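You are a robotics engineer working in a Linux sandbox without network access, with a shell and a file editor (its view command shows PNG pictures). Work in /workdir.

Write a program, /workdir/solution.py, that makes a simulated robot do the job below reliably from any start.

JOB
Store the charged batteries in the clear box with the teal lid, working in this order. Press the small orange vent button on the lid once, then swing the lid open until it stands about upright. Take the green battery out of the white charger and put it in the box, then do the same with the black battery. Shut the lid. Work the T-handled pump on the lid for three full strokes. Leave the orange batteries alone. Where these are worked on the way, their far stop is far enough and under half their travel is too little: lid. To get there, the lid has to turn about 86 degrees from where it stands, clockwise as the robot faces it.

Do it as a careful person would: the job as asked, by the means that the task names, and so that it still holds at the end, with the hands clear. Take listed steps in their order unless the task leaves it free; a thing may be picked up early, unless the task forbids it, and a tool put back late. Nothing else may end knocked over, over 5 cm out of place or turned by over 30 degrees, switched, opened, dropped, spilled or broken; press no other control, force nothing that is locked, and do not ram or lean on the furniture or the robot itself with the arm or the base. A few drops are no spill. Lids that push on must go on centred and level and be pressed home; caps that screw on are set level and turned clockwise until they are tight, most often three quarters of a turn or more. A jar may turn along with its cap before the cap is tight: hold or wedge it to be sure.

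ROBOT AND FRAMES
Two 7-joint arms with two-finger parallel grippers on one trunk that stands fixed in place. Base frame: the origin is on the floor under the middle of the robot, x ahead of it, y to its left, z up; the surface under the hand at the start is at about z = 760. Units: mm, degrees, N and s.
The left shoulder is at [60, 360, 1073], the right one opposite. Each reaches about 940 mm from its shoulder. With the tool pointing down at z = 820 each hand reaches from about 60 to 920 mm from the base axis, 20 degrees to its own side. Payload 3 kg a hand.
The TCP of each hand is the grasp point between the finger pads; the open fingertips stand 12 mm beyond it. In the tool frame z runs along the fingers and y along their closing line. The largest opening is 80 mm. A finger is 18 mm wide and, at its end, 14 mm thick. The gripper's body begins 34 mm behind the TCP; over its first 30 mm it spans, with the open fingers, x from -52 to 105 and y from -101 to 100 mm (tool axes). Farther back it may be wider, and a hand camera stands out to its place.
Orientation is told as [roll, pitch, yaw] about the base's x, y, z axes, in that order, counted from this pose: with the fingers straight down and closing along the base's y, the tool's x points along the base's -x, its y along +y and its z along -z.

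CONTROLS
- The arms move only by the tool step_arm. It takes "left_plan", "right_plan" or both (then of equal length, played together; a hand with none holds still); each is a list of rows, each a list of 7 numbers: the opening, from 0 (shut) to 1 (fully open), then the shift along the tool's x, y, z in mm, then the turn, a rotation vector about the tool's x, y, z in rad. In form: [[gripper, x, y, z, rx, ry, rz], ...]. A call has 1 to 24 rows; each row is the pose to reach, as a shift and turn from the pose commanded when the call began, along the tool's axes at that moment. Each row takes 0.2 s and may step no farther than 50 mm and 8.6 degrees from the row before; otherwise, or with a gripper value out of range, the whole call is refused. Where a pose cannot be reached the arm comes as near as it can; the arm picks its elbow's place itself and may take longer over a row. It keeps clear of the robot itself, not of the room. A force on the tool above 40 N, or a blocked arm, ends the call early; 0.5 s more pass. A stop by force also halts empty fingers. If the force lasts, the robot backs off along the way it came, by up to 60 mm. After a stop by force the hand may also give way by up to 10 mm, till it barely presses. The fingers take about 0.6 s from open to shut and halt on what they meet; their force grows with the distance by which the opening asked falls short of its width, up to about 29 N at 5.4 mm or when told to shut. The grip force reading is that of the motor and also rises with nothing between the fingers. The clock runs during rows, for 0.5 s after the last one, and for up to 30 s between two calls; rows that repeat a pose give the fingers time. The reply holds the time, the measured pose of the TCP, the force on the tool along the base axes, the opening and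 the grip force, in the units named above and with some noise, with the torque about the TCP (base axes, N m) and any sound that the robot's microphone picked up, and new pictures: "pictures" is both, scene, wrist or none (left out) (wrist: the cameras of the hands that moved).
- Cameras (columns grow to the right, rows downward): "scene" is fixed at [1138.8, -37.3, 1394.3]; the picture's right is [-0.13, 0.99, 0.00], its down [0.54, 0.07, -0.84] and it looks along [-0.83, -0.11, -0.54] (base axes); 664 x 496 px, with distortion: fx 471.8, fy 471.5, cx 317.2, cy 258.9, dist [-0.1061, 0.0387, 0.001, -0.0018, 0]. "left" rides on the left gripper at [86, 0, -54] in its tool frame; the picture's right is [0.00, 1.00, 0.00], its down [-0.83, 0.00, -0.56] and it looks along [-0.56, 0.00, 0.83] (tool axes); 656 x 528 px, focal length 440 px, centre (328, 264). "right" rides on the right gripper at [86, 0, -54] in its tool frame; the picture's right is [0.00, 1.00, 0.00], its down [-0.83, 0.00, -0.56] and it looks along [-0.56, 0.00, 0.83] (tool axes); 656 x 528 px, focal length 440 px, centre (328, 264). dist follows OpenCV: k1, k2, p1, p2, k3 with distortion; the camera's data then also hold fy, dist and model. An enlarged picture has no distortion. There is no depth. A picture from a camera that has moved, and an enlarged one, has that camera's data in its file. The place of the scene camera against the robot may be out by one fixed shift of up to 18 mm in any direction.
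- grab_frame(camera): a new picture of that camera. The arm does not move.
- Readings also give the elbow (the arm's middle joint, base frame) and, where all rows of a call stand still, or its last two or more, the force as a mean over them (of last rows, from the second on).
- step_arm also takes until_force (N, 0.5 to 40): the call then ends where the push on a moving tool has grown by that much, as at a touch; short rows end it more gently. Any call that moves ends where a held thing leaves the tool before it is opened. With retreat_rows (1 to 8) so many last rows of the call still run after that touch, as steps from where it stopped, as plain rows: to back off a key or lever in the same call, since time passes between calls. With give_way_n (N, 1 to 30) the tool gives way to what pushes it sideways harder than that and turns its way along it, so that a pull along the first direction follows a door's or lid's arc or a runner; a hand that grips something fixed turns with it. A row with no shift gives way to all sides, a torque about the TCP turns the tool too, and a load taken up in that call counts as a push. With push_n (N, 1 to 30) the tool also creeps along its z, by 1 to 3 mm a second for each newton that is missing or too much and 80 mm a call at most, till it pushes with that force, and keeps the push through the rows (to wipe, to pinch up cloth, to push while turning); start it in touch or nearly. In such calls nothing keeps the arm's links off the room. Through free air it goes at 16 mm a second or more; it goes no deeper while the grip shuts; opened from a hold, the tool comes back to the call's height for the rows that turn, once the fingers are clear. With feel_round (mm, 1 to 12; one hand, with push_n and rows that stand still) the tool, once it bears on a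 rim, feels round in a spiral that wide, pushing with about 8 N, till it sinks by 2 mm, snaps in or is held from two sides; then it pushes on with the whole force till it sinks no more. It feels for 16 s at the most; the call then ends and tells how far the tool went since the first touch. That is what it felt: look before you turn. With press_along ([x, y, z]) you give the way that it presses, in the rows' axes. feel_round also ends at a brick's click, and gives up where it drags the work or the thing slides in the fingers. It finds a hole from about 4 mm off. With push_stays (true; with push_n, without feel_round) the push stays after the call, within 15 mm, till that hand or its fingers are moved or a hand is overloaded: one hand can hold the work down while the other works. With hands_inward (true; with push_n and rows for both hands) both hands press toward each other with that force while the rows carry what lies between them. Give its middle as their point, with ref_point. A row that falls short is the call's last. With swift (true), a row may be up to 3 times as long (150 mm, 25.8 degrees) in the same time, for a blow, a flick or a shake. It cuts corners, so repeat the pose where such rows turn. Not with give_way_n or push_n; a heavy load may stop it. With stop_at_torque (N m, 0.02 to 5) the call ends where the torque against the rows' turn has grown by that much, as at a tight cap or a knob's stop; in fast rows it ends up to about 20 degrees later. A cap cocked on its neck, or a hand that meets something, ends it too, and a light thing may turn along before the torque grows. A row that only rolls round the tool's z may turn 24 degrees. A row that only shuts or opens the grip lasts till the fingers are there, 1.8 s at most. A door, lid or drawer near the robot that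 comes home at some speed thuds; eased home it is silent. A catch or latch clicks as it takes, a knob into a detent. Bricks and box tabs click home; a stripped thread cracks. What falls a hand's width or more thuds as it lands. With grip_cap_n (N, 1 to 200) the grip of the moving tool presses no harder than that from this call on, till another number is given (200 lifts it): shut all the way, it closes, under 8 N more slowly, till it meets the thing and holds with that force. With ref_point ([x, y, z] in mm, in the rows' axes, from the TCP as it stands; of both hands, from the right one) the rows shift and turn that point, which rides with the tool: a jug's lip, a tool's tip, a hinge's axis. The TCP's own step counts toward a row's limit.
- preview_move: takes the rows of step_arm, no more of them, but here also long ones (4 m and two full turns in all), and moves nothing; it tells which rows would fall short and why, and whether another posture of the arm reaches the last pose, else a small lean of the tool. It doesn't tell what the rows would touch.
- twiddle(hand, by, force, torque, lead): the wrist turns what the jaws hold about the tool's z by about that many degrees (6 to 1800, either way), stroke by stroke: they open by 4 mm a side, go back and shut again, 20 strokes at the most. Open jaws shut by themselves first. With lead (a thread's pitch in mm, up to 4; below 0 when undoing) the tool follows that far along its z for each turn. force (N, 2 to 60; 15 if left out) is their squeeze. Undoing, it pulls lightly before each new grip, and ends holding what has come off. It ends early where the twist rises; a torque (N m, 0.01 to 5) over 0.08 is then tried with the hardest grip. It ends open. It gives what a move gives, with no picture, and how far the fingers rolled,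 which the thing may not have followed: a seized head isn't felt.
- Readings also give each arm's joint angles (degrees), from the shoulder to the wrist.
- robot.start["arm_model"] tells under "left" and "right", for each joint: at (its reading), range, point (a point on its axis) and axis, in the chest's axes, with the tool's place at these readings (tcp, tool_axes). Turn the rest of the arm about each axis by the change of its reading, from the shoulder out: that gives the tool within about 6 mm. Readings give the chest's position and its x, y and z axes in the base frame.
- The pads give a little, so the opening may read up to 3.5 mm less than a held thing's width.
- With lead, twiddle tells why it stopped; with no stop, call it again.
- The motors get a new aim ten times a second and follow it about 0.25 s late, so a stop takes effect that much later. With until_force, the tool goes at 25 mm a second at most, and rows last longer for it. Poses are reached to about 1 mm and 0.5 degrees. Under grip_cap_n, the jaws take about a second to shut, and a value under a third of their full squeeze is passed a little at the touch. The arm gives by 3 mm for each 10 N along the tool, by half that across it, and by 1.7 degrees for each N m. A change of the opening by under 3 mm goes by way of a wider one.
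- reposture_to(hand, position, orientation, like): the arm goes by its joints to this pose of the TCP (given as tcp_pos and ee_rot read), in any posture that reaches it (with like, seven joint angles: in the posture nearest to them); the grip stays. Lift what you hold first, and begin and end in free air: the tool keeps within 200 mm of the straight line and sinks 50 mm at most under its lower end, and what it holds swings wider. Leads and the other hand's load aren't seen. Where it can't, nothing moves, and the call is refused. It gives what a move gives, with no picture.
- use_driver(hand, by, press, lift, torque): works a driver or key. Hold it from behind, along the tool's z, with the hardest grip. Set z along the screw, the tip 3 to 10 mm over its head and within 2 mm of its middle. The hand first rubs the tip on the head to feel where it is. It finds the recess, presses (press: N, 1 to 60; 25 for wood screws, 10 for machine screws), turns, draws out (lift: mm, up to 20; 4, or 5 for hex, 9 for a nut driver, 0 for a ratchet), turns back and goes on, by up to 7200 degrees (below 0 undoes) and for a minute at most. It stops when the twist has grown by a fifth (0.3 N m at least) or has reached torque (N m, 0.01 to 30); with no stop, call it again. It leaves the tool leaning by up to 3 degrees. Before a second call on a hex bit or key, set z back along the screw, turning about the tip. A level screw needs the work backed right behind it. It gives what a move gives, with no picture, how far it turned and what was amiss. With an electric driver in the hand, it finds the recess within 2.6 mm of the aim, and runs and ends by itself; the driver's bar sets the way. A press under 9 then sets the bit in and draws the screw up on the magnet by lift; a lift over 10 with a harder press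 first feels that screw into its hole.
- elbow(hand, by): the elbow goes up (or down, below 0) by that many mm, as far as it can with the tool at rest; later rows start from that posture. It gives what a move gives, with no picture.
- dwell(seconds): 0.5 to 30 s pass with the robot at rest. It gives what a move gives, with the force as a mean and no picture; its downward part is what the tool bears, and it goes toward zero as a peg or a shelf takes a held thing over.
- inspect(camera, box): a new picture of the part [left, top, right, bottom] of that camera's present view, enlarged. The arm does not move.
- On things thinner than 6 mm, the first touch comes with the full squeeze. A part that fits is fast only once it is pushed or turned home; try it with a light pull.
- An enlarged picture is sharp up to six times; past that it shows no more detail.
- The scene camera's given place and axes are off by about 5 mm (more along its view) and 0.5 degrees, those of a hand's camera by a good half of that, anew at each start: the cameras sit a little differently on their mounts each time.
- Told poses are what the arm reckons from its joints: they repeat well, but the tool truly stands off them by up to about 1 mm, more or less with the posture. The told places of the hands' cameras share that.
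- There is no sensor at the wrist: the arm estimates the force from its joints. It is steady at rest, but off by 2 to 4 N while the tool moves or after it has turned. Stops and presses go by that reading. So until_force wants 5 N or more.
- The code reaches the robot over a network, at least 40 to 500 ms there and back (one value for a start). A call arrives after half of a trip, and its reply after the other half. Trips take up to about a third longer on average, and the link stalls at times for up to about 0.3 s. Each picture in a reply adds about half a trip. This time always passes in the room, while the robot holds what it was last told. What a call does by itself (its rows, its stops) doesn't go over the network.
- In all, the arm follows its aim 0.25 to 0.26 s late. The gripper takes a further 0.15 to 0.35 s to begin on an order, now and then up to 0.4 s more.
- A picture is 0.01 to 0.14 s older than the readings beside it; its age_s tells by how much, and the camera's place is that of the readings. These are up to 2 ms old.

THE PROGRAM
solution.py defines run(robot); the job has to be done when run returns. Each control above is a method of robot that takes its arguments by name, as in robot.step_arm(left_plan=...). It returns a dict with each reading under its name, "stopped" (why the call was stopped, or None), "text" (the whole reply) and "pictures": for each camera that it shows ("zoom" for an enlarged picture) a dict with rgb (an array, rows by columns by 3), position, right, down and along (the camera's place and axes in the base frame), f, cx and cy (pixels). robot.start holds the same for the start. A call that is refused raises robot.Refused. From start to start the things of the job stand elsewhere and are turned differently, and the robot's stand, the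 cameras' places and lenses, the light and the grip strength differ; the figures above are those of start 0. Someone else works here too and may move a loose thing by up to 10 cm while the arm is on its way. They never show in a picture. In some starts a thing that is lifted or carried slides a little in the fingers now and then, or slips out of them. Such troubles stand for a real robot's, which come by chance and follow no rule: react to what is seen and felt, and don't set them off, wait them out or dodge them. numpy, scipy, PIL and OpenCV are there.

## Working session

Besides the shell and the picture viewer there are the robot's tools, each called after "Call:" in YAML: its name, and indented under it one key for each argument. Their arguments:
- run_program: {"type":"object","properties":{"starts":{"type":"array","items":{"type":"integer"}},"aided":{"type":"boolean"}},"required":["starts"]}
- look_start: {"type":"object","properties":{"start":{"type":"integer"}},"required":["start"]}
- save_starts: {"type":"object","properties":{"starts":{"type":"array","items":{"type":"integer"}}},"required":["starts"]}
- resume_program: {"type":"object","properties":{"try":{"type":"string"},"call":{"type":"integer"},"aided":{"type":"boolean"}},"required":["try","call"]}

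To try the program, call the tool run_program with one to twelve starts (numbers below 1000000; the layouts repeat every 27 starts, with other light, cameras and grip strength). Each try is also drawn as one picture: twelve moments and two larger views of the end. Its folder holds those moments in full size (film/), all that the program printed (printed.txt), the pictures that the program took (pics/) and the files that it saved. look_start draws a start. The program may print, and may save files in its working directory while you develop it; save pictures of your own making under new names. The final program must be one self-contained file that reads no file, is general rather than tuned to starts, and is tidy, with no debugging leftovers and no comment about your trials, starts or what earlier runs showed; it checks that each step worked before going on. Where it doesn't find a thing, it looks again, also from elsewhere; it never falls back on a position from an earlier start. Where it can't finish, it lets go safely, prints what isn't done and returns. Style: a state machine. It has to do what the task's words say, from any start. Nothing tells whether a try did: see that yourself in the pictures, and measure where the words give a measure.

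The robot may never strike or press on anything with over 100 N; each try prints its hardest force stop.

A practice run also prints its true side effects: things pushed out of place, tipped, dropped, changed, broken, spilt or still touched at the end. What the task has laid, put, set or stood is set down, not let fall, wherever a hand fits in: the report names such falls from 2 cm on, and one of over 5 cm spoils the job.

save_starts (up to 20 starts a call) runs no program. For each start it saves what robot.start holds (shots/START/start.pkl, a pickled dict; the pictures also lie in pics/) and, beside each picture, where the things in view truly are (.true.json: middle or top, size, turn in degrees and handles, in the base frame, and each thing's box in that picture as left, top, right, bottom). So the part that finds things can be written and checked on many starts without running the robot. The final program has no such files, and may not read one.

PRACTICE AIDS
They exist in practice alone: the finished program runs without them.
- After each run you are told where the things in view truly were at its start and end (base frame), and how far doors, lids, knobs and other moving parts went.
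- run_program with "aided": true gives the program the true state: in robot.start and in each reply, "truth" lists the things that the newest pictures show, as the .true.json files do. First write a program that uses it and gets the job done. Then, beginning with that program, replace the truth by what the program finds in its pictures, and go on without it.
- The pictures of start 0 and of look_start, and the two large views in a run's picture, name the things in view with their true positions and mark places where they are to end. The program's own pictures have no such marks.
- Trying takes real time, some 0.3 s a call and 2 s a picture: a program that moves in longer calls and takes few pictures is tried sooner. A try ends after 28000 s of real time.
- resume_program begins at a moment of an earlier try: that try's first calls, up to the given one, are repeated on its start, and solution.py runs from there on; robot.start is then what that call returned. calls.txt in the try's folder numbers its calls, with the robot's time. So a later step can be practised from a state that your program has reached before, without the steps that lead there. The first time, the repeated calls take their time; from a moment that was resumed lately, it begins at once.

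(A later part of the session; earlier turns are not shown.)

```bash
cd /workdir && cat src/d_job.py
```

```text
# --------------------------------------------------------------------------
# The job
# --------------------------------------------------------------------------

class State(enum.Enum):
    PREPARE = enum.auto()
    LOCATE = enum.auto()
    VENT = enum.auto()
    OPEN = enum.auto()
    SEEK = enum.auto()
    FETCH = enum.auto()
    STOW = enum.auto()
    SHUT = enum.auto()
    PUMP = enum.auto()
    RECOVER = enum.auto()
    LET_GO = enum.auto()
    FINISH = enum.auto()
    END = enum.auto()


class Step(NamedTuple):
    words: str
    state: State
    colour: str = ""


STEPS = (Step("press the vent button", State.VENT),
         Step("open the lid", State.OPEN),
         Step("put the green battery in the box", State.FETCH, "green"),
         Step("put the black battery in the box", State.FETCH, "black"),
         Step("shut the lid", State.SHUT),
         Step("work the pump for three strokes", State.PUMP))


def tip_depth(lean):
    """How far the lowest corner of the fingertips lies under the TCP."""
    return FINGERTIP * np.cos(np.radians(lean)) + 9 * abs(np.sin(np.radians(lean)))


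class Job:
    """The state machine. Each state is the method of its name, and gives the next state."""

    PATIENCE = 6              # setbacks that are borne in one step

    def __init__(self, robot):
        self.robot = robot
        self.hands = [Hand(robot, "left"), Hand(robot, "right")]
        self.hand = self.hands[0]     # the one that is, or last was, at work
        self.steps = list(STEPS)      # those still to do
        self.setbacks = 0
        self.strokes = 0
        self.box = self.charger = None
        self.scene_error = np.zeros(3)
        self.cell = None              # where the present step's battery was last seen
        self.load = 0.0               # its width between the fingers while it is held
        self.lost_at = None           # where it last left the fingers

    def run(self):
        state = State.PREPARE
        while state is not State.END:
            try:
                state = getattr(self, state.name.lower())()
            except (Setback, self.robot.Refused) as trouble:
                print(f"{state.name}: {trouble}")
                state = self.after_setback(state)
        undone = "; ".join(step.words for step in self.steps)
        print(f"Not done: {undone}." if undone else "The job is done.")

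    def after_setback(self, state):
        self.setbacks += 1
        if self.setbacks <= self.PATIENCE:
            return State.RECOVER
        return {State.LET_GO: State.FINISH, State.FINISH: State.END}.get(state, State.LET_GO)

    def resume(self):
        """The state in which the first open step goes on."""
        if not self.steps:
            return State.FINISH
        step = self.steps[0]
        if step.state is State.PUMP and self.box.angle > AJAR:
            return State.SHUT
        if not step.colour:
            return step.state
        if self.load:
            return State.STOW
        if self.box.angle < UPRIGHT - 12:
            return State.OPEN
        return State.SEEK if self.cell is None else State.FETCH

    def done(self, state):
        """Tick off the first open step, if it is the one that begins in this state."""
        if self.steps[0].state is state:
            print(f"Done: {self.steps.pop(0).words}.")
            self.setbacks, self.cell, self.lost_at = 0, None, None
        return self.resume()

    # ---- states ----

    def prepare(self):
        """Correct the scene camera's place by the hands' cameras, then clear its view."""
        pictures = self.robot.start["pictures"]
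        afar = search_charger(View(pictures["scene"]))
        near = [search_charger(hand.view_of(pictures[hand.name])) for hand in self.hands]
        near = [charger for charger in near if afar and charger and apart(afar, charger) < 40]
        if near:
            self.scene_error[:2] = np.subtract(afar, np.mean(near, axis=0))[:2]
        for hand in self.hands:
            hand.move([at_height(hand.pose, ALOFT) - (60, 0, 0, 0, 0), hand.parking])
        return State.LOCATE

    def locate(self):
        angles = (0, 30, 60, UPRIGHT) if len(self.steps) < len(STEPS) else (0,)
        results = []
        for view in self.outlooks([]):
            results.append(search_box(view, angles))
            self.charger = search_charger(view) or self.charger
            if results[-1][0] > 0.55:
                break
        score, box = max(results, key=SCORE)
        if score < 0.35:
            raise Setback("the box is not to be seen")
        self.box = box
        return self.resume()

    def vent(self):
        opener = self.plan(self.swing_choices(UPRIGHT), WIDE).hand
        near, press = self.approach(self.vent_choices, self.sight_box, 0, [opener])
        before = self.box.on_lid(BUTTON)
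        touched = self.hand.sink(press[2] - 10, force=16)
        clicked = "click" in self.hand.sounds
        on_button = touched and abs(self.hand.pose[2] - press[2]) < 4
        if clicked:
            self.done(State.VENT)
        self.hand.move([near])
        self.sight_box(self.hand.look())
        if not clicked and not (on_button and apart(before, self.box.on_lid(BUTTON)) < 12):
            raise Setback("the fingers missed the button")
        return self.done(State.VENT)

    def open(self):
        if self.box.angle < UPRIGHT - 4:
            self.swing_lid(UPRIGHT)
        if self.box.angle < UPRIGHT - 4 - self.setbacks:
            raise Setback(f"the lid stands at {self.box.angle:.0f} degrees")
        return self.done(State.OPEN)

    def seek(self):
        spots = [self.lost_at, self.charger and self.charger.on_body((0, 0, DESK)), self.box.middle]
        for view in self.outlooks([spot for spot in spots if spot is not None]):
            self.cell = self.find_cell(view)
            if self.cell is not None:
                return self.done(State.FETCH) if self.box.holds(self.cell.place) else State.FETCH
        raise Setback("the battery is not to be seen")

    def fetch(self):
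        near, grasp = self.approach(self.grasp_choices, self.sight_cell, 40)
        across = abs(wrap(2 * (grasp[3] - self.cell.heading))) < 90
        width = CELL_WIDTH if across else CELL_LENGTH

        # In a bay the fingertips have to land on its walls, close beside the battery.
        self.hand.set_opening(width + 7 if self.cell.seated else 1.3 * width + 14)
        touched = self.hand.sink(grasp[2] - 8, force=6)
        if not touched or self.hand.pose[2] > grasp[2] + (2.5 if self.cell.seated else 25):
            raise Setback("the fingers did not come down beside the battery")
        self.hand.set_opening(0)
        self.load = width
        self.hand.move([raised(self.hand.pose, 15)], step=3)
        if not self.hand.grips(width):
            raise Setback("the battery is not between the fingers")
        self.hand.move([near], step=CARRY_STEP)
        return State.STOW

    def stow(self):
        near, low, *away = self.approach(self.stow_choices, self.sight_box, 0)
        self.hand.move([at_height(low, RIM + 40)], step=12)
        self.hand.sink(low[2])
        if not self.hand.grips(self.load) or self.hand.pose[2] > low[2] + 6:
            raise Setback("the battery did not get down into the box")
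        self.hand.set_opening(self.load + 12)
        self.load, self.cell, self.lost_at = 0.0, None, low[:3]
        self.hand.move(away)
        view = self.hand.look()
        self.sight_box(view)
        cell = loose_cell(view, self.steps[0].colour, self.box, self.charger, self.lost_at)
        if not self.box.holds(self.lost_at if cell is None else cell.place):
            raise Setback("the battery is not in the box")
        return self.done(State.FETCH)

    def shut(self):
        if self.box.angle > AJAR:
            self.swing_lid(0)
        if self.box.angle > AJAR:
            raise Setback(f"the lid stands at {self.box.angle:.0f} degrees")
        return self.done(State.SHUT)

    def pump(self):
        near, bottom, top = self.approach(self.pump_choices, self.sight_box, 40)
        if self.hand.sink(bottom[2]):
            raise Setback("the fingers met something above the handle")
        self.hand.set_opening(0)
        self.hand.glide([raised(bottom, -2)], 4)      # this also presses the lid home
        while self.strokes < STROKES:
            self.hand.glide([top], 12)
            reached = self.hand.reading("tcp_pos")[2]
            self.hand.glide([raised(bottom, -1)], 12)
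            travel = reached - self.hand.reading("tcp_pos")[2]
            if not self.hand.grips(HANDLE_WIDTH) or travel < PUMP_TRAVEL - 3:
                raise Setback("the stroke was not a full one")
            self.strokes += 1
        self.hand.set_opening(40)
        self.hand.move([near])
        self.sight_box(self.hand.look())
        return self.done(State.PUMP)

    def recover(self):
        """Let go of all but a battery, draw back, and look afresh."""
        hand = self.hand
        if self.load and not hand.grips(self.load):
            self.load, self.lost_at = 0.0, hand.pose[:3]
        if not self.load:
            self.cell = None
            if hand.opening == 0:
                hand.set_opening(min(hand.reading("width") + 12, WIDE))
        if hand.pose[2] < HOVER:
            hand.move([raised(hand.pose, 40)], step=10)
            self.hover(self.box.middle)
        return State.LOCATE if self.steps else State.FINISH

    def let_go(self):
        """Set a held battery down where it came from, and free the fingers."""
        if self.load and self.hand.grips(self.load):
            self.travel(self.plan(self.grasp_choices(), 0), 0)
            self.hand.sink(DESK)
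        self.load = 0.0
        self.hand.set_opening(min(self.hand.reading("width") + 12, WIDE))
        self.hand.move([raised(self.hand.pose, 40)], step=10)
        return State.FINISH

    def finish(self):
        self.park()
        return State.END

    # ---- the ways in which each piece of work can be done ----

    def over(self, pose, height):
        """The pose from which a hand looks and comes down; it is higher after setbacks."""
        return at_height(pose, height + 25 * (self.setbacks % 3))

    def vent_choices(self):
        choices = []
        for aside, lean in itertools.product((-20, 0, 30, 60, 90), (-18, -8)):
            press = pose_at(self.box.on_lid(BUTTON), self.box.heading + aside, lean)
            press = raised(press, tip_depth(lean))
            choices.append((abs(aside) / 100, [self.over(press, DESK + 215), press]))
        return choices

    def swing_choices(self, goal):
        angles = np.linspace(self.box.angle, goal, int(abs(goal - self.box.angle) / 6) + 2)
        choices = []
        for shut_lean, open_lean in itertools.product((-20, -10, 0), (0, 10, 20)):
            arc = [pose_at(self.box._replace(angle=angle).on_lid(TAB), self.box.heading,
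                           np.interp(angle, (0, UPRIGHT), (shut_lean, open_lean)))
                   for angle in angles]
            first, last = (self.over(end, max(end[2] + 60, DESK + 205)) for end in (arc[0], arc[-1]))
            choices.append((abs(shut_lean + 20) / 100 + abs(open_lean - 10) / 100, [first, *arc, last]))
        return choices

    def grasp_choices(self):
        cell, floor = self.cell, DESK
        dislikes, leans = {0: 0, -25: 3, 25: 3, 90: 5}, range(-45, 46, 15)
        if cell.seated:
            floor, dislikes, leans = BAY_TOP, {0: 0}, range(-32, 33, 4)
        elif self.charger.bears(cell.place):      # among the bays only its ends are free
            floor, dislikes = PLATE_TOP, {90: 0}
        choices = []
        for aside, flip, lean in itertools.product(dislikes, (0, 180), leans):
            grasp = pose_at(cell.place, cell.heading + aside + flip, lean)
            grasp = at_height(grasp, floor + tip_depth(lean))
            choices.append((dislikes[aside] + (lean / 20) ** 2, [self.over(grasp, RIM + 45), grasp]))
        return choices

    def stow_choices(self):
        """The batteries go side by side, as low as the palm over the rim lets them."""
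        side = 14 if self.steps[0].colour == "green" else -14
        choices = []
        for aside, ahead, lean in itertools.product((-50, -25, 0, 25, 50), (10, 22, 35), (0, -10, -20)):
            place = MIDDLE + (ahead, 0, 0) + turn("z", aside) @ (0, side, 0)
            low = pose_at(self.box.on_body(place), self.box.heading + aside, lean)
            low = at_height(low, RIM - PALM - lean / 6)
            near = self.over(low, RIM + 105)
            look = pose_at((*low[:2], RIM + 170), low[3], 0)
            choices.append((abs(aside) / 25 - lean / 20, [near, low, near, look]))
        return choices

    def pump_choices(self):
        choices = []
        for aside in (-90, 90):
            bottom = raised(pose_at(self.box.on_body(HANDLE), self.box.heading + aside, 0), GROOVE)
            choices.append((0, [self.over(bottom, DESK + 255), bottom, raised(bottom, PUMP_TRAVEL)]))
        return choices

    # ---- moves that the states share ----

    def planner(self, opening):
        return Planner(self.box, self.charger, self.load or opening, bool(self.load))

    def plan(self, choices, opening, hands=None):
        hands = [self.hand] if self.load else hands or self.hands
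        return self.planner(opening).best(hands, choices)

    def travel(self, route, opening):
        if route.hand is not self.hand:
            self.park()
            self.hand = route.hand
        if route.gated:
            self.withdraw()
            self.hand.reposture(GATE, route.joints)
        self.hand.opening = opening
        self.hand.move(route.way[1:], step=CARRY_STEP if self.load else FREE_STEP)

    def withdraw(self):
        """Bring the hand that is at work up to the gate."""
        hand = self.hand
        if hand.pose[2] < ALOFT - 10:
            choices = [(0, [pose_at(GATE[:3], facing, 0)]) for facing in (hand.pose[3], GATE[3])]
            self.travel(self.planner(hand.opening).best([hand], choices, sways=()), hand.opening)

    def park(self):
        hand = self.hand
        if not hand.parked:
            self.withdraw()
            hand.reposture(hand.parking, hand.arm.postures(hand.parking, [0])[0])

    def hover(self, spot):
        """Bring a hand's camera high over a spot, by choice on the side away from the lid."""
        x, y = spot[0] - self.box.x, spot[1] - self.box.y
        choices = [((aside / 60) ** 2, [pose_at((*spot[:2], HOVER), bearing(x, y) + aside, 12)])
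                   for aside in range(-180, 180, 30)]
        opening = 0 if self.load else WIDE
        self.travel(self.plan(choices, opening), opening)

    def approach(self, choices, sight, opening, hands=None):
        """Go over a thing and look, until it is where the plan has it. Gives the work's poses."""
        for _ in range(5):
            route = self.plan(choices(), opening, hands)
            self.travel(route, opening)
            sight(self.hand.look())
            work = np.array(choices()[route.choice][1])
            work[:, 3] += 360 * round((self.hand.pose[3] - work[0, 3]) / 360)
            if strides(self.hand.pose, work[0], 8, 5) < 1:
                self.hand.move(work[:1])
                return work
        raise Setback("the thing does not stay where it was seen")

    def swing_lid(self, goal):
        """Pinch the tab lightly by its sides, so that it can pivot, and lead it round."""
        _, *arc, away = self.approach(lambda: self.swing_choices(goal), self.sight_box, 68)
        if self.hand.sink(arc[0][2]):
            raise Setback("the fingers met something above the tab")
        self.hand.set_opening(0, force=10)
        if not self.hand.grips(TAB_WIDTH):
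            raise Setback("the tab is not between the fingers")
        self.hand.glide(arc[1:-1], min(3 * len(arc), 24))
        self.hand.glide(arc[-1:], 12)
        self.box = self.box._replace(angle=goal)
        self.hand.set_opening(WIDE)
        self.hand.move([away], step=25)
        self.sight_box(self.hand.look())

    # ---- looks that the states share ----

    def outlooks(self, spots):
        """Views, each from elsewhere: the hand, the room, over these spots, and from afar."""
        if not self.hand.parked:
            yield self.hand.look()
        picture = self.robot.grab_frame(camera="scene")["pictures"]["scene"]
        yield View(picture, picture["position"] - self.scene_error)
        for spot in spots:
            self.hover(spot)
            yield self.hand.look()
        for y in (0, 180, -180):
            pose = GATE + (-50, y, 0, 0, 10)
            opening = 0 if self.load else WIDE
            self.travel(self.plan([(0, [pose])], opening), opening)
            yield self.hand.look()

    def sight_box(self, view):
        box = track_box(view, self.box)
        if box is None:
            score, box = search_box(view, [self.box.angle], self.box)
            if score < 0.45:
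                raise Setback("the box is not where it was")
        self.box = box

    def sight_cell(self, view):
        self.cell = self.find_cell(view)
        if self.cell is None or self.box.holds(self.cell.place):
            raise Setback("the battery is not where it was")

    def find_cell(self, view):
        """The present step's battery, in its bay or lying loose, if the view shows it."""
        colour = self.steps[0].colour
        charger = self.charger and track_charger(view, self.charger) or search_charger(view)
        self.charger = charger or self.charger
        cell = charger and seated_cell(view, colour, charger)
        if cell is None and self.lost_at is not None and view is self.hand.view:
            return loose_cell(view, colour, self.box, self.charger, self.lost_at)
        return cell


def run(robot):
    Job(robot).run()
```

```bash
cd /workdir && cat dev/build.sh dev/harness.py dev/mkdrop.py dev/mock.py dev/all.sh dev/pr.sh dev/pic.py dev/replay.py dev/ed.py; ls runs | head -60
```

```text
#!/bin/bash
# build.sh [extra files...]
cd /workdir; (cat src/a_things.py; echo; cat src/b_vision.py src/c_arm.py src/d_job.py "$@") > solution.py; python3 -m py_compile solution.py; wc -l solution.py


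# ======== development harness ========
import pickle as _pickle, time as _time, builtins as _b
def print(*a):
    with open('trace.txt','a') as f: _b.print(*a,file=f)
    if not str(a[0]).startswith((' ','STATE','Done')): _b.print(*a)
class _Spy:
    def __init__(s,robot):
        s.r=robot; s.start=robot.start; s.Refused=robot.Refused; s.log=[('start',{},robot.start)]; s.hook=None; s.told=set()
    def __getattr__(s,name):
        def call(**kw):
            r=(s.hook and s.hook(name,kw)) or getattr(s.r,name)(**kw); s.log.append((name,kw,r)); n=len(s.log)-1
            if name=='step_arm':
                h='left' if 'left_plan' in kw else 'right'
                print(f'  #{n} t{r["clock"]} {h[0]} n{len(kw[h+"_plan"])}',*[f'{k}={v}' for k,v in kw.items() if 'plan' not in k],r[h+'_tcp_pos'],r[h+'_ee_rot'],'F',r[h+'_ft_force'],'w',r[h+'_width'],r[h+'_gripper_force'],[int(q) for q in r[h+'_joint angles']],*[x[:90] for x in r['text'].split('\n') if not x.startswith(('left','right','clock','chest'))])
            elif name=='reposture_to':
                h=kw['hand']; print(f'  #{n} t{r["clock"]} repo {h[0]}',r[h+'_tcp_pos'],r[h+'_ee_rot'],[int(q) for q in kw['like']],[int(q) for q in r[h+'_joint angles']],*[x[:150] for x in r['text'].split('\n') if not x.startswith(('left','right','clock','chest'))])
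            else:
                print(f'  #{n}',name,kw)
                for t in r.get('truth') or []:
                    if t['name']=='lid': print('      T lid',t['pivot'][:2],round(float(np.degrees(np.arctan2(t['axis'][0],-t['axis'][1]))),1),t['now'])
                    if t['name']=='pump handle' and t['now']>.5: print('      T pump',t['now'])
                    if t['name'] in('rechargeable battery','battery charger') and str(t['centre']) not in s.told: s.told.add(str(t['centre'])); print('      T',t['name'][-7:],t['centre'],t['yaw'],t['tilt'])
            return r
        return call
def _trace(cls,name,show):
    f=getattr(cls,name)
    def g(self,*a,**k):
        t=_time.process_time()
        if show is None: print('STATE',name)
        r=f(self,*a,**k)
        if show: print(f'    {name} {_time.process_time()-t:.1f}s',show(self,r))
        return r
    setattr(cls,name,g)
np.set_printoptions(suppress=True,precision=1,linewidth=200)
for _s in State:
    if _s is not State.END: _trace(Job,_s.name.lower(),None)
_trace(Job,'sight_box',lambda j,r:np.array(j.box))
_trace(Job,'locate',lambda j,r:(np.array(j.box),np.array(j.charger)))
_trace(Job,'find_cell',lambda j,r:(r,np.array(j.charger)))
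_trace(Planner,'best',lambda p,r:f'{r.hand.name} {r.work[0]} top {max(w[2] for w in r.way):.0f}')
def _setup(job,spy): pass
def run(robot):
    spy=_Spy(robot)
    try:
        job=Job(spy); _setup(job,spy); job.run()
    finally:
        _pickle.dump(spy.log,open('log.pkl','wb'))
"mkdrop.py start:colour:fraction ... -> dev/drops.py"
import sys,pickle
D={}
for a in sys.argv[1:]:
    s,c,f=a.split(':'); st=pickle.load(open(f'/workdir/shots/{s}/start.pkl','rb')); D.setdefault(tuple(st['left_tcp_pos']),{})[c]=float(f)
open('/workdir/dev/drops.py','w').write(f'_DROPS={D}\n'+'''
def _setup(job,spy):
    todo=dict(next((v for k,v in _DROPS.items() if np.abs(np.subtract(k,spy.start['left_tcp_pos'])).max()<1),{}))
    def hook(name,kw):
        if name!='step_arm' or not job.steps: return
        key='left_plan' if 'left_plan' in kw else 'right_plan'; rows=kw[key]; c=job.steps[0].colour[:1]
        if job.steps[0].state is State.PUMP and len(rows)==12 and rows[-1][3]>30 and job.strokes==1:
            r=spy.r.grab_frame(camera='scene'); print('      TOP',[(t['name'],t['now']) for t in r['truth'] if 'now' in t and t['name'] in('lid','pump handle')])
        if job.load and c in todo and np.hypot(*rows[-1][1:3])>80:
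            k=max(1,int(len(rows)*todo.pop(c))); last=rows[k-1][1:]
            spy.r.step_arm(**{key:(rows[:k]+[[.5]+last]*3)[:24]}); r=spy.r.step_arm(**{key:[[0]*7]*2}); r['stopped']='FORCED DROP'; return r
    spy.hook=hook
''')
"""Kinematic mock: vision replaced by truth; reports true clearances."""
import sys,time,io,contextlib; sys.path.insert(0,'/workdir/dev')
import truth
exec(''.join(open('/workdir/src/'+f).read() for f in('a_things.py','b_vision.py','c_arm.py','d_job.py')))
np.set_printoptions(suppress=True,precision=0,linewidth=200)
class Mock:
    class Refused(Exception): pass
    def __init__(s,st,box,ch):
        s.start=st; s.last={k:v for k,v in st.items() if k!='pictures'}; s.box=box; s.ch=ch; s.t=0
        s.arm={h:Arm(st,h) for h in('left','right')}; s.q={h:np.array([st[h+'_joint angles']]) for h in s.arm}
        s.cmd={h:(np.array(st[h+'_tcp_pos']),np.diag([-1.,1,-1])) for h in s.arm}; s.min={}; s.state=''
    def note(s,k,v,x=''):
        if k not in s.min or v<s.min[k][0]: s.min[k]=(round(float(v)),s.state[:2]+x)
    def grab_frame(s,camera): s.t+=.4; return {'pictures':{camera:None}}
    def reposture_to(s,hand,position,orientation,like):
        h=hand; s.q[h]=np.array([like]); tcp,tool,_,_=s.arm[h].forward(s.q[h]); assert np.linalg.norm(tcp[0]-position)<1,(tcp,position); s.t+=3
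        s.cmd[h]=(np.array(position),np.diag([-1.,1,-1]))
        s.last={**s.last,h+'_tcp_pos':tcp[0],h+'_ee_rot':np.zeros(3),h+'_joint angles':s.q[h][0],'stopped':None,'text':''}
        return s.last
    def step_arm(s,until_force=None,grip_cap_n=None,**kw):
        (k,rows),=kw.items(); h=k[:-5]; p0,R0=s.cmd[h]; arm=s.arm[h]; prev=np.zeros(6); stopped=None; text=''
        assert 1<=len(rows)<=24
        for row in np.array(rows):
            assert np.linalg.norm(row[1:4]-prev[:3])<=50 and (Rotation.from_rotvec(row[4:]).inv()*Rotation.from_rotvec(prev[3:])).magnitude()<np.radians(8.6); 
            s.t+=max(.2,np.linalg.norm(row[1:4]-prev[:3])/25 if until_force else 0); prev=row[1:]
            p=p0+R0@row[1:4]; R=R0@Rotation.from_rotvec(row[4:]).as_matrix()
            pose=np.r_[p,np.degrees(np.arctan2(R[0,1],-R[1,1])),np.degrees(np.arctan2(R[2,0],-R[2,2]))]
            if until_force and s.state in('vent','fetch'):
                fl=(862 if s.state=='vent' else 782 if s.job.cell.seated else 760)+tip_depth(pose[4])
                if p[2]<fl: p[2]=pose[2]=fl; stopped='force'; text='heard: click'
            s.q[h],miss=arm.reach(s.q[h],pose[None]); s.cmd[h]=(p,R)
            w=row[0]*80
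            C,r=arm.balls(s.q[h],[(0,sd*(w/2+o),z,rr) for sd in(-1,1) for o,z,rr in((6,4,8),(12,-17,13))]); C=C[0]
            c=np.array([*s.ch0[:2],0]); L=C-c
            s.note('lamp',(np.hypot(np.maximum(np.hypot(L[:,0]+100,L[:,1]-428)-72,0),np.maximum(np.abs(L[:,2]-1150)-66,0))-r).min())
            F=(L-(-15,-361,1025))@turn('z',-15)
            s.note('fan',(np.hypot(np.maximum(np.hypot(F[:,1],F[:,2])-136,0),np.maximum(np.abs(F[:,0])-45,0))-r).min())
            s.note('wall',(298-L[:,0]-r).min()); s.note('lee',arm.leeway(s.q[h])[0],str(s.q[h][0].astype(int).tolist()) if arm.leeway(s.q[h])[0]<10 else '')
            if s.state in('open','shut') and row[0]==0 and s.job.hand.opening==0 and s.last[h+'_width']>40:
                d=(p-s.box.on_body(HINGE))@turn('z',s.box.heading); s.box=s.box._replace(angle=np.degrees(np.arctan2(d[2]+1,d[0])))
            W,S=s.box.blocks()
            G=np.array([gaps(C[4:],r[4:],*b) for b in S]); i,j=np.unravel_index(G.argmin(),G.shape); s.note('lid',G.min(),f' p{i} '+(str(HAND_BALLS[j,:3]) if j<len(HAND_BALLS) else 'F'+str(FOREARM_BALLS[j-len(HAND_BALLS),:2])))
            if s.state!='stow': s.note('rim',min(gaps(C[4:],r[4:],*b).min() for b in W))
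            if stopped: break
        s.t+=.8
        tcp,tool,_,_=arm.forward(s.q[h])
        if w==0 and s.state!='vent': w=s.job.load or {'open':50,'shut':50,'pump':15,'fetch':12}.get(s.state,0)
        s.last={**s.last,h+'_tcp_pos':tcp[0],h+'_ee_rot':Rotation.from_matrix(tool[0]*(-1,1,-1)).as_euler('xyz',degrees=True),h+'_joint angles':s.q[h][0],h+'_width':w,'stopped':stopped,'text':text}
        return s.last
calibrate=lambda *a:None
View=lambda *a:None
Hand.view_of=View
Hand.look=lambda self:self.robot.grab_frame(camera=self.name)
def trial(st,box,ch,ch0=None,verbose=False):
    m=Mock(st,box,ch); m.ch0=ch0 or ch; g=globals()
    g['search_box']=lambda *a:(1,m.box); g['track_box']=lambda *a:m.box; g['search_charger']=g['track_charger']=lambda *a:m.ch
    g['seated_cell']=lambda v,col,c:{k:Cell(c.on_body((0,y,SEATED)),c.heading,True) for k,y in(('green',22),('black',-22)) if m.state!='stow'}.get(col)
    g['loose_cell']=lambda *a:Cell(m.box.middle,0,False)
    job=m.job=Job(m); notes=[]
    for stt in State:
        n=stt.name.lower()
        if n=='end': continue
        def f(n=n,o=getattr(job,n)): m.state=n; return o()
        setattr(job,n,f)
    ot=job.travel
    def travel(route,op):
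        if route.work[0][2]<1250: notes.append(f"{m.state[:2]}:{'G%.0f'%route.joints[2] if route.gated else ''}{route.hand.name[0]}{route.work[0][3]:.0f}/{route.work[0][4]:.0f}^{max(w[2] for w in route.way[-4:]):.0f}")
        if verbose: print(m.state,route.hand.name,np.array(route.way),file=sys.stderr)
        ot(route,op)
    job.travel=travel
    t=time.process_time(); out=io.StringIO()
    with contextlib.redirect_stdout(out): job.run()
    bad=[l for l in out.getvalue().splitlines() if not l.startswith(('Done','The job'))]
    return f"t{m.t:.0f}+{time.process_time()-t:.0f} "+' '.join(notes)+'\n      '+' '.join(f'{k}{v[0]}({v[1]})' for k,v in m.min.items())+' '+str(bad or '')
def layout(s):
    st,T=truth.load(s); l=[t for t in T if t['name']=='lid'][0]; u=np.subtract(l['handles'][0],l['pivot']); B=Box(*l['pivot'][:2],np.degrees(np.arctan2(u[1],u[0])),0)
    c=np.mean([t['centre'] for t in T if t['name']=='rechargeable battery' and t['centre'][2]>780],0)
    return st,B,Charger(c[0],c[1],0)
if __name__=='__main__':
    for s in map(int,[a for a in sys.argv[1:] if a!='-v']):
        st,B,C=layout(s); print(s,round(B.heading),trial(st,B,C,verbose='-v' in sys.argv),flush=True)
cd /workdir; export OMP_NUM_THREADS=1 OPENBLAS_NUM_THREADS=1; (python3 dev/mock.py 0 1 2 3 4 5 6 7 8 9 > /tmp/a.txt 2>&1 & python3 dev/mock.py 10 11 12 13 14 15 16 17 18 19 > /tmp/b.txt 2>&1; wait); cat /tmp/a.txt /tmp/b.txt | cut -c1-230
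# brief log of runs
cd /workdir/runs; for d in $(for n in "$@"; do if [[ $n == *.* ]]; then echo $(printf %03d ${n%.*})_start${n#*.}; else ls -d $(printf %03d $n)_*; fi; done); do echo "=== $d"; f=$d/trace.txt; [ -f $f ] || f=$d/printed.txt; python3 - $f <<'P'
import sys,re
out=''
for l in open(sys.argv[1]):
    l=l.strip()
    if l.startswith('STATE'): out+='\n'+l[6:].upper()+':'
    elif l.startswith('#'):
        if re.search('heard|stopped|leant|short',l):
            m=re.match(r'(#\d+) t(\S+) .*?\[(.*?)\].* w (\S+) .*?\] (.*)',l)
            out+=f" {m[1]} z{m[3].split()[-1]} w{m[4]} "+re.sub(r'stopped in row.*changed by.*','touch',m[5])+';' if m else l
    elif l.startswith('best'):
        if '1270. ' not in l: out+=' >'+re.sub(r'\s+',' ',l.split('s ',1)[1])
    else: out+=' | '+re.sub(r'\s+',' ',re.sub(r'np.float64|array|place=|heading=|Cell|(?<=\.\d)\d+|\d\.\ds|sight_','',l))
print(out)
P
done
exec(open('/workdir/dev/replay.py').read().split("if __name__")[0])
ims=[]
for a in sys.argv[1:]:
  run,ns=a.split(':'); L=pickle.load(open(rundir(run)+'/log.pkl','rb'))
  for n in ns.split(','):
    im=list(L[int(n)][2]['pictures'].values())[0]['rgb'][:,:,::-1].copy(); cv2.putText(im,run+' '+n,(5,25),0,1,(0,0,255),2); ims.append(im)
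mont(ims,'/tmp/m.jpg',min(4,len(ims)),490)
import sys,pickle,glob,time; sys.path.insert(0,'/workdir/dev')
exec(''.join(open('/workdir/src/'+f).read() for f in('a_things.py','b_vision.py','c_arm.py','d_job.py')))
from mont import mont
np.set_printoptions(suppress=True,precision=1,linewidth=200)
def rundir(run):
    a=str(run).split('.'); return glob.glob(f'/workdir/runs/{int(a[0]):03d}_start'+(a[1] if len(a)>1 else '*'))[0]
class Fake:
    def grab_frame(s,camera): return s.r
def views(run):
    "yields call number, camera, view (with .rgb), true box, true batteries"
    L=pickle.load(open(rundir(run)+'/log.pkl','rb')); f=Fake(); f.start=L[0][2]; H={h:Hand(f,h) for h in('left','right')}
    for n,(name,kw,r) in enumerate(L):
        if 'left_tcp_pos' in r:
            for h in H.values(): h.reply=r; h.view=None
        if name!='grab_frame': continue
        c=kw['camera']; f.r=r; v=View(r['pictures'][c]) if c=='scene' else H[c].look(); v.rgb=r['pictures'][c]['rgb']; v.hand=H.get(c); v.pic=r['pictures'][c]
        T=r.get('truth') or []; l=[t for t in T if t['name']=='lid']; B=None
        if l:
            l=l[0]; u=np.subtract(l['handles'][0],l['pivot']); hd=np.degrees(np.arctan2(u[1],u[0]) if l['now']<30 else np.arctan2(l['axis'][0],-l['axis'][1])); B=Box(*l['pivot'][:2],hd,l['now'])
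        yield n,c,v,B,[t for t in T if t['name']=='rechargeable battery']
def draw(view,solids,im=None,col=(0,0,255)):
    if im is None: im=view.rgb[:,:,::-1].copy()
    for x in solids: cv2.polylines(im,[cv2.convexHull(np.round(view.project(x)*8).astype(np.int32))],True,col,1,cv2.LINE_AA,3)
    return im
if __name__=='__main__':
    ims=[]
    for n,c,v,B,bats in views(sys.argv[1]):
        if len(sys.argv)>2 and str(n) not in sys.argv[2:]: continue
        im=v.rgb[:,:,::-1].copy()
        if B and c!='scene':
            vals,m,s=fit_outline(v,v.teal,lambda x:Box(*x).shape(),B,(6,6,4,.01),(14,8,4,3)); e=vals-B
            print(n,c,'err uv',(np.r_[e[:2],0]@turn('z',B.heading))[:2],e[2:],round(m,2),round(s,2)); draw(v,Box(*vals).shape()[0],im)
        cv2.putText(im,str(n),(5,25),0,1,(0,0,255),2); ims.append(im)
    mont(ims,'/tmp/m.jpg',3 if len(ims)<10 else 5,656 if len(ims)<10 else 400)
def sub(p,pairs):
    p='/workdir/'+p; s=open(p).read()
    for a,b in pairs:
        if isinstance(a,tuple):
            assert s.count(a[0])==1,(p,a,s.count(a[0])); i=s.index(a[0]); j=s.index(a[1],i) if a[1] else len(s); s=s[:i]+b+s[j:]
        else:
            assert s.count(a)==1,(p,a,s.count(a)); s=s.replace(a,b)
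    open(p,'w').write(s)
002_start0
003_start0
004_start0
005_start0
006_start0
007_start1
007_start11
007_start6
008_start12
008_start16
008_start3
008_start4
008_start6
008_start8
009_start12
009_start14
009_start15
009_start16
009_start2
009_start4
009_start5
009_start7
009_start8
```

```bash
cd /workdir && bash dev/build.sh
```

```text
1286 solution.py
```

Call:
run_program:
  starts: [9,10,13,17,18,19]

```text
start 9: the program ran to its end; ended at 189 s after 85 calls; force stops 0; side effects: none; picture: runs/010_start9/film.png
truly, at the start (base frame, mm): vent key middle [590.0, -94.0, 862.0], slid to -0.0 (shut 0.0, open 2.0); lid middle [535.0, -116.0, 857.0], turned to -0.0 degrees (shut 0.0, open 90.0); rechargeable battery middle [740.0, -108.0, 786.0], turned -90.0 degrees; vacuum box top [532.0, -114.0, 764.0], turned 62.0 degrees; rechargeable battery middle [740.0, -152.0, 786.0], turned -90.0 degrees; pump handle middle [523.0, -109.0, 932.0], slid to -0.0 (shut 0.0, open 40.0); desk fan vanes middle [724.0, -491.0, 1025.0], turned to 0.0 degrees (shut 0.0, open 180.0); desk fan middle [765.0, -501.0, 959.0], turned -105.0 degrees; desk fan speed dial middle [697.0, -483.0, 807.0], turned to 0.0 degrees (shut 0.0, open 120.0); rechargeable battery middle [540.0, -310.0, 767.0], turned -90.0 degrees; rechargeable battery middle [540.0, -280.0, 767.0], turned -90.0 degrees; desk fan plug middle [988.0, -310.0, 940.0], turned -90.0 degrees; desk lamp middle [751.0, 320.0, 988.0], turned -80.0 degrees
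truly, at the end (base frame, mm): vent key middle [587.0, -96.0, 862.0], slid to -0.0 (shut 0.0, open 2.0); lid middle [531.0, -117.0, 857.0], turned to 0.0 degrees (shut 0.0, open 90.0); rechargeable battery middle [548.0, -112.0, 771.0], turned -118.0 degrees; vacuum box top [528.0, -115.0, 764.0], turned 61.0 degrees; rechargeable battery middle [536.0, -136.0, 771.0], turned -118.0 degrees; pump handle middle [520.0, -111.0, 932.0], slid to -0.0 (shut 0.0, open 40.0); desk fan vanes middle [724.0, -491.0, 1025.0], turned to 0.0 degrees (shut 0.0, open 180.0)
truly, parts that move: vent key slides from 0 (shut) to 2 (open) mm: -0 at the start, -0 to 1.9 on the way, -0 at the end; lid turns from 0 (shut) to 90 (open) degrees: -0 at the start, -0 to 89.6 on the way, 0 at the end; pump handle slides from 0 (shut) to 40 (open) mm: -0 at the start, -0 to 39.9 on the way, -0 at the end; desk fan vanes turns from 0 (shut) to 180 (open) degrees: 0 at the start, 0 to 0 on the way, 0 at the end; desk fan speed dial turns from 0 (shut) to 120 (open) degrees: 0 at the start, 0 to 0 on the way, 0 at the end; left desk drawer slides from 0 (shut) to 355 (open) mm: 0 at the start, 0 to 0 on the way, 0 at the end; spring contact slides from 0 (shut) to 2 (open) mm: 1.5 at the start, -0 to 1.6 on the way, -0 at the end
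Done: press the vent button.
Done: open the lid.
Done: put the green battery in the box.
Done: put the black battery in the box.
Done: shut the lid.
Done: work the pump for three strokes.
The job is done.

start 10: the program ran to its end; ended at 193 s after 86 calls; force stops 0; side effects: none; picture: runs/010_start10/film.png
truly, at the start (base frame, mm): vent key middle [618.0, -44.0, 862.0], slid to -0.0 (shut 0.0, open 2.0); lid middle [596.0, -99.0, 857.0], turned to -0.0 degrees (shut 0.0, open 90.0); rechargeable battery middle [790.0, -108.0, 786.0], turned -90.0 degrees; rechargeable battery middle [790.0, -152.0, 786.0], turned -90.0 degrees; pump handle middle [584.0, -103.0, 932.0], slid to -0.0 (shut 0.0, open 40.0); desk fan vanes middle [774.0, -491.0, 1025.0], turned to 0.0 degrees (shut 0.0, open 180.0); rechargeable battery middle [590.0, -310.0, 767.0], turned -90.0 degrees; rechargeable battery middle [590.0, -280.0, 767.0], turned -90.0 degrees
truly, at the end (base frame, mm): vent key middle [614.0, -42.0, 862.0], slid to -0.0 (shut 0.0, open 2.0); lid middle [592.0, -97.0, 857.0], turned to -0.0 degrees (shut 0.0, open 90.0); vacuum box top [589.0, -98.0, 764.0], turned 109.0 degrees; pump handle middle [579.0, -101.0, 932.0], slid to -0.0 (shut 0.0, open 40.0); desk fan vanes middle [774.0, -491.0, 1025.0], turned to 0.0 degrees (shut 0.0, open 180.0)
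truly, parts that move: vent key slides from 0 (shut) to 2 (open) mm: -0 at the start, -0 to 1.7 on the way, -0 at the end; lid turns from 0 (shut) to 90 (open) degrees: -0 at the start, -0 to 89.5 on the way, -0 at the end; pump handle slides from 0 (shut) to 40 (open) mm: -0 at the start, -0 to 39.7 on the way, -0 at the end; desk fan vanes turns from 0 (shut) to 180 (open) degrees: 0 at the start, 0 to 0 on the way, 0 at the end; spring contact slides from 0 (shut) to 2 (open) mm: 1.5 at the start, -0 to 1.6 on the way, -0 at the end; right desk drawer slides from 0 (shut) to 355 (open) mm: 0 at the start, 0 to 0 on the way, 0 at the end; desk lamp switch slides from 0 (shut) to 2 (open) mm: -0 at the start, -0 to -0 on the way, -0 at the end; desk fan speed dial turns from 0 (shut) to 120 (open) degrees: 0 at the start, 0 to 0 on the way, 0 at the end
Done: press the vent button.
Done: open the lid.
Done: put the green battery in the box.
Done: put the black battery in the box.
Done: shut the lid.
Done: work the pump for three strokes.
The job is done.

start 13: the program ran to its end; ended at 178 s after 82 calls; force stops 0; side effects: none; picture: runs/010_start13/film.png
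truly, at the start (base frame, mm): vent key middle [626.0, 39.0, 862.0], slid to -0.0 (shut 0.0, open 2.0); lid middle [569.0, 55.0, 857.0], turned to -0.0 degrees (shut 0.0, open 90.0); rechargeable battery middle [790.0, -58.0, 786.0], turned -90.0 degrees; vacuum box top [568.0, 58.0, 764.0], turned 25.0 degrees; rechargeable battery middle [790.0, -102.0, 786.0], turned -90.0 degrees; pump handle middle [564.0, 67.0, 932.0], slid to -0.0 (shut 0.0, open 40.0); desk fan vanes middle [774.0, -441.0, 1025.0], turned to 0.0 degrees (shut 0.0, open 180.0)
truly, at the end (base frame, mm): vent key middle [623.0, 42.0, 863.0], slid to -0.0 (shut 0.0, open 2.0); lid middle [566.0, 58.0, 857.0], turned to 0.1 degrees (shut 0.0, open 90.0); rechargeable battery middle [585.0, 48.0, 771.0], turned 27.0 degrees; vacuum box top [565.0, 61.0, 764.0], turned 25.0 degrees; rechargeable battery middle [561.0, 37.0, 771.0], turned 24.0 degrees; pump handle middle [561.0, 71.0, 932.0], slid to -0.0 (shut 0.0, open 40.0); desk fan vanes middle [774.0, -441.0, 1025.0], turned to 0.0 degrees (shut 0.0, open 180.0)
truly, parts that move: vent key slides from 0 (shut) to 2 (open) mm: -0 at the start, -0 to 1.6 on the way, -0 at the end; lid turns from 0 (shut) to 90 (open) degrees: -0 at the start, -0 to 88.9 on the way, 0.1 at the end; pump handle slides from 0 (shut) to 40 (open) mm: -0 at the start, -0 to 40 on the way, -0 at the end; desk fan vanes turns from 0 (shut) to 180 (open) degrees: 0 at the start, 0 to 0 on the way, 0 at the end; spring contact slides from 0 (shut) to 2 (open) mm: 1.5 at the start, -0 to 1.6 on the way, -0 at the end; left desk drawer slides from 0 (shut) to 355 (open) mm: 0 at the start, 0 to 0 on the way, 0 at the end; desk lamp switch slides from 0 (shut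) to 2 (open) mm: -0 at the start, -0 to -0 on the way, -0 at the end; desk fan speed dial turns from 0 (shut) to 120 (open) degrees: 0 at the start, 0 to 0 on the way, 0 at the end
Done: press the vent button.
Done: open the lid.
Done: put the green battery in the box.
Done: put the black battery in the box.
Done: shut the lid.
Done: work the pump for three strokes.
The job is done.

start 17: the program ran to its end; ended at 178 s after 81 calls; force stops 0; side effects: none; picture: runs/010_start17/film.png
truly, at the start (base frame, mm): vent key middle [558.0, 154.0, 862.0], slid to -0.0 (shut 0.0, open 2.0); lid middle [507.0, 184.0, 857.0], turned to -0.0 degrees (shut 0.0, open 90.0); rechargeable battery middle [740.0, 42.0, 786.0], turned -90.0 degrees; rechargeable battery middle [740.0, -2.0, 786.0], turned -90.0 degrees; pump handle middle [504.0, 197.0, 932.0], slid to -0.0 (shut 0.0, open 40.0); desk fan vanes middle [725.0, -341.0, 1025.0], turned to 0.0 degrees (shut 0.0, open 180.0); rechargeable battery middle [540.0, -130.0, 767.0], turned -90.0 degrees; battery charger middle [740.0, 20.0, 772.0], turned -90.0 degrees; rechargeable battery middle [540.0, -160.0, 767.0], turned -90.0 degrees; vacuum box middle [505.0, 194.0, 804.0], turned 11.0 degrees
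truly, at the end (base frame, mm): vent key middle [559.0, 156.0, 862.0], slid to -0.0 (shut 0.0, open 2.0); lid middle [507.0, 186.0, 857.0], turned to -0.0 degrees (shut 0.0, open 90.0); rechargeable battery middle [524.0, 169.0, 771.0], turned 11.0 degrees; rechargeable battery middle [491.0, 167.0, 771.0], turned 11.0 degrees; pump handle middle [505.0, 199.0, 932.0], slid to -0.0 (shut 0.0, open 40.0); desk fan vanes middle [725.0, -341.0, 1025.0], turned to 0.0 degrees (shut 0.0, open 180.0)
truly, parts that move: vent key slides from 0 (shut) to 2 (open) mm: -0 at the start, -0 to 2 on the way, -0 at the end; lid turns from 0 (shut) to 90 (open) degrees: -0 at the start, -0 to 89.2 on the way, -0 at the end; pump handle slides from 0 (shut) to 40 (open) mm: -0 at the start, -0 to 39.8 on the way, -0 at the end; desk fan vanes turns from 0 (shut) to 180 (open) degrees: 0 at the start, 0 to 0 on the way, 0 at the end; desk lamp switch slides from 0 (shut) to 2 (open) mm: -0 at the start, -0 to -0 on the way, -0 at the end; spring contact slides from 0 (shut) to 2 (open) mm: 1.5 at the start, -0 to 1.6 on the way, -0 at the end
Done: press the vent button.
Done: open the lid.
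Done: put the green battery in the box.
Done: put the black battery in the box.
Done: shut the lid.
Done: work the pump for three strokes.
The job is done.

start 18: the program ran to its end; ended at 215 s after 90 calls; force stops 0; side effects: none; picture: runs/010_start18/film.png
truly, at the start (base frame, mm): vent key middle [474.0, 73.0, 862.0], slid to -0.0 (shut 0.0, open 2.0); lid middle [513.0, 28.0, 857.0], turned to -0.0 degrees (shut 0.0, open 90.0); rechargeable battery middle [740.0, -58.0, 786.0], turned -90.0 degrees; vacuum box top [513.0, 25.0, 764.0], turned 172.0 degrees; rechargeable battery middle [740.0, -102.0, 786.0], turned -90.0 degrees; pump handle middle [512.0, 15.0, 932.0], slid to -0.0 (shut 0.0, open 40.0); desk fan vanes middle [725.0, -441.0, 1025.0], turned to 0.0 degrees (shut 0.0, open 180.0); rechargeable battery middle [540.0, -260.0, 767.0], turned -90.0 degrees; rechargeable battery middle [540.0, -230.0, 767.0], turned -90.0 degrees; desk lamp middle [751.0, 370.0, 988.0], turned -80.0 degrees
truly, at the end (base frame, mm): vent key middle [472.0, 69.0, 862.0], slid to -0.0 (shut 0.0, open 2.0); lid middle [512.0, 25.0, 857.0], turned to 0.0 degrees (shut 0.0, open 90.0); vacuum box top [511.0, 21.0, 764.0], turned 172.0 degrees; rechargeable battery middle [527.0, 36.0, 771.0], turned -163.0 degrees; pump handle middle [510.0, 12.0, 932.0], slid to -0.0 (shut 0.0, open 40.0); desk fan vanes middle [725.0, -441.0, 1025.0], turned to 0.0 degrees (shut 0.0, open 180.0)
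truly, parts that move: vent key slides from 0 (shut) to 2 (open) mm: -0 at the start, -0 to 1.8 on the way, -0 at the end; lid turns from 0 (shut) to 90 (open) degrees: -0 at the start, -0 to 88.6 on the way, 0 at the end; pump handle slides from 0 (shut) to 40 (open) mm: -0 at the start, -0 to 40 on the way, -0 at the end; desk fan vanes turns from 0 (shut) to 180 (open) degrees: 0 at the start, 0 to 0 on the way, 0 at the end; desk lamp switch slides from 0 (shut) to 2 (open) mm: -0 at the start, -0 to -0 on the way, -0 at the end; spring contact slides from 0 (shut) to 2 (open) mm: 1.5 at the start, -0 to 1.6 on the way, -0 at the end
Done: press the vent button.
Done: open the lid.
Done: put the green battery in the box.
Done: put the black battery in the box.
Done: shut the lid.
Done: work the pump for three strokes.
The job is done.

start 19: the program ran to its end; ended at 214 s after 93 calls; force stops 0; side effects: none; picture: runs/010_start19/film.png
truly, at the start (base frame, mm): vent key middle [458.0, 153.0, 862.0], slid to -0.0 (shut 0.0, open 2.0); lid middle [498.0, 109.0, 857.0], turned to -0.0 degrees (shut 0.0, open 90.0); rechargeable battery middle [740.0, -8.0, 786.0], turned -90.0 degrees; vacuum box top [498.0, 106.0, 764.0], turned 173.0 degrees; rechargeable battery middle [740.0, -52.0, 786.0], turned -90.0 degrees; pump handle middle [497.0, 96.0, 932.0], slid to -0.0 (shut 0.0, open 40.0); desk fan vanes middle [724.0, -391.0, 1025.0], turned to 0.0 degrees (shut 0.0, open 180.0); desk lamp middle [751.0, 420.0, 988.0], turned -80.0 degrees
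truly, at the end (base frame, mm): vent key middle [457.0, 150.0, 863.0], slid to -0.0 (shut 0.0, open 2.0); lid middle [498.0, 106.0, 857.0], turned to 0.2 degrees (shut 0.0, open 90.0); rechargeable battery middle [489.0, 124.0, 771.0], turned 171.0 degrees; vacuum box top [497.0, 103.0, 764.0], turned 173.0 degrees; rechargeable battery middle [515.0, 109.0, 771.0], turned -161.0 degrees; pump handle middle [496.0, 93.0, 932.0], slid to -0.0 (shut 0.0, open 40.0); desk fan vanes middle [724.0, -391.0, 1025.0], turned to 0.0 degrees (shut 0.0, open 180.0)
truly, parts that move: vent key slides from 0 (shut) to 2 (open) mm: -0 at the start, -0 to 1.6 on the way, -0 at the end; lid turns from 0 (shut) to 90 (open) degrees: -0 at the start, -0 to 88.4 on the way, 0.2 at the end; pump handle slides from 0 (shut) to 40 (open) mm: -0 at the start, -0 to 40 on the way, -0 at the end; desk fan vanes turns from 0 (shut) to 180 (open) degrees: 0 at the start, 0 to 0 on the way, 0 at the end; desk lamp switch slides from 0 (shut) to 2 (open) mm: -0 at the start, -0 to -0 on the way, -0 at the end; spring contact slides from 0 (shut) to 2 (open) mm: 1.5 at the start, -0 to 1.6 on the way, -0 at the end; desk fan speed dial turns from 0 (shut) to 120 (open) degrees: 0 at the start, 0 to 0 on the way, 0 at the end
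Done: press the vent button.
Done: open the lid.
Done: put the green battery in the box.
Done: put the black battery in the box.
Done: shut the lid.
Done: work the pump for three strokes.
The job is done.
```

```bash
cd /workdir && cp solution.py dev/solution_v1.py && cp -r src dev/src_v1 && ls runs/010_start10 runs/010_start10/pics
```

```text
runs/010_start10:
calls.txt
film
film.png
pics
printed.txt
solution.py

runs/010_start10/pics:
000_left.json
000_left.png
000_right.json
000_right.png
000_scene.json
000_scene.png
004_scene.json
004_scene.png
010_left.json
010_left.png
015_left.json
015_left.png
017_left.json
017_left.png
029_left.json
029_left.png
030_scene.json
030_scene.png
038_right.json
038_right.png
049_right.json
049_right.png
056_right.json
056_right.png
057_scene.json
057_scene.png
059_right.json
059_right.png
070_right.json
070_right.png
077_right.json
077_right.png
079_right.json
079_right.png
089_right.json
089_right.png
092_right.json
092_right.png
107_right.json
107_right.png
```

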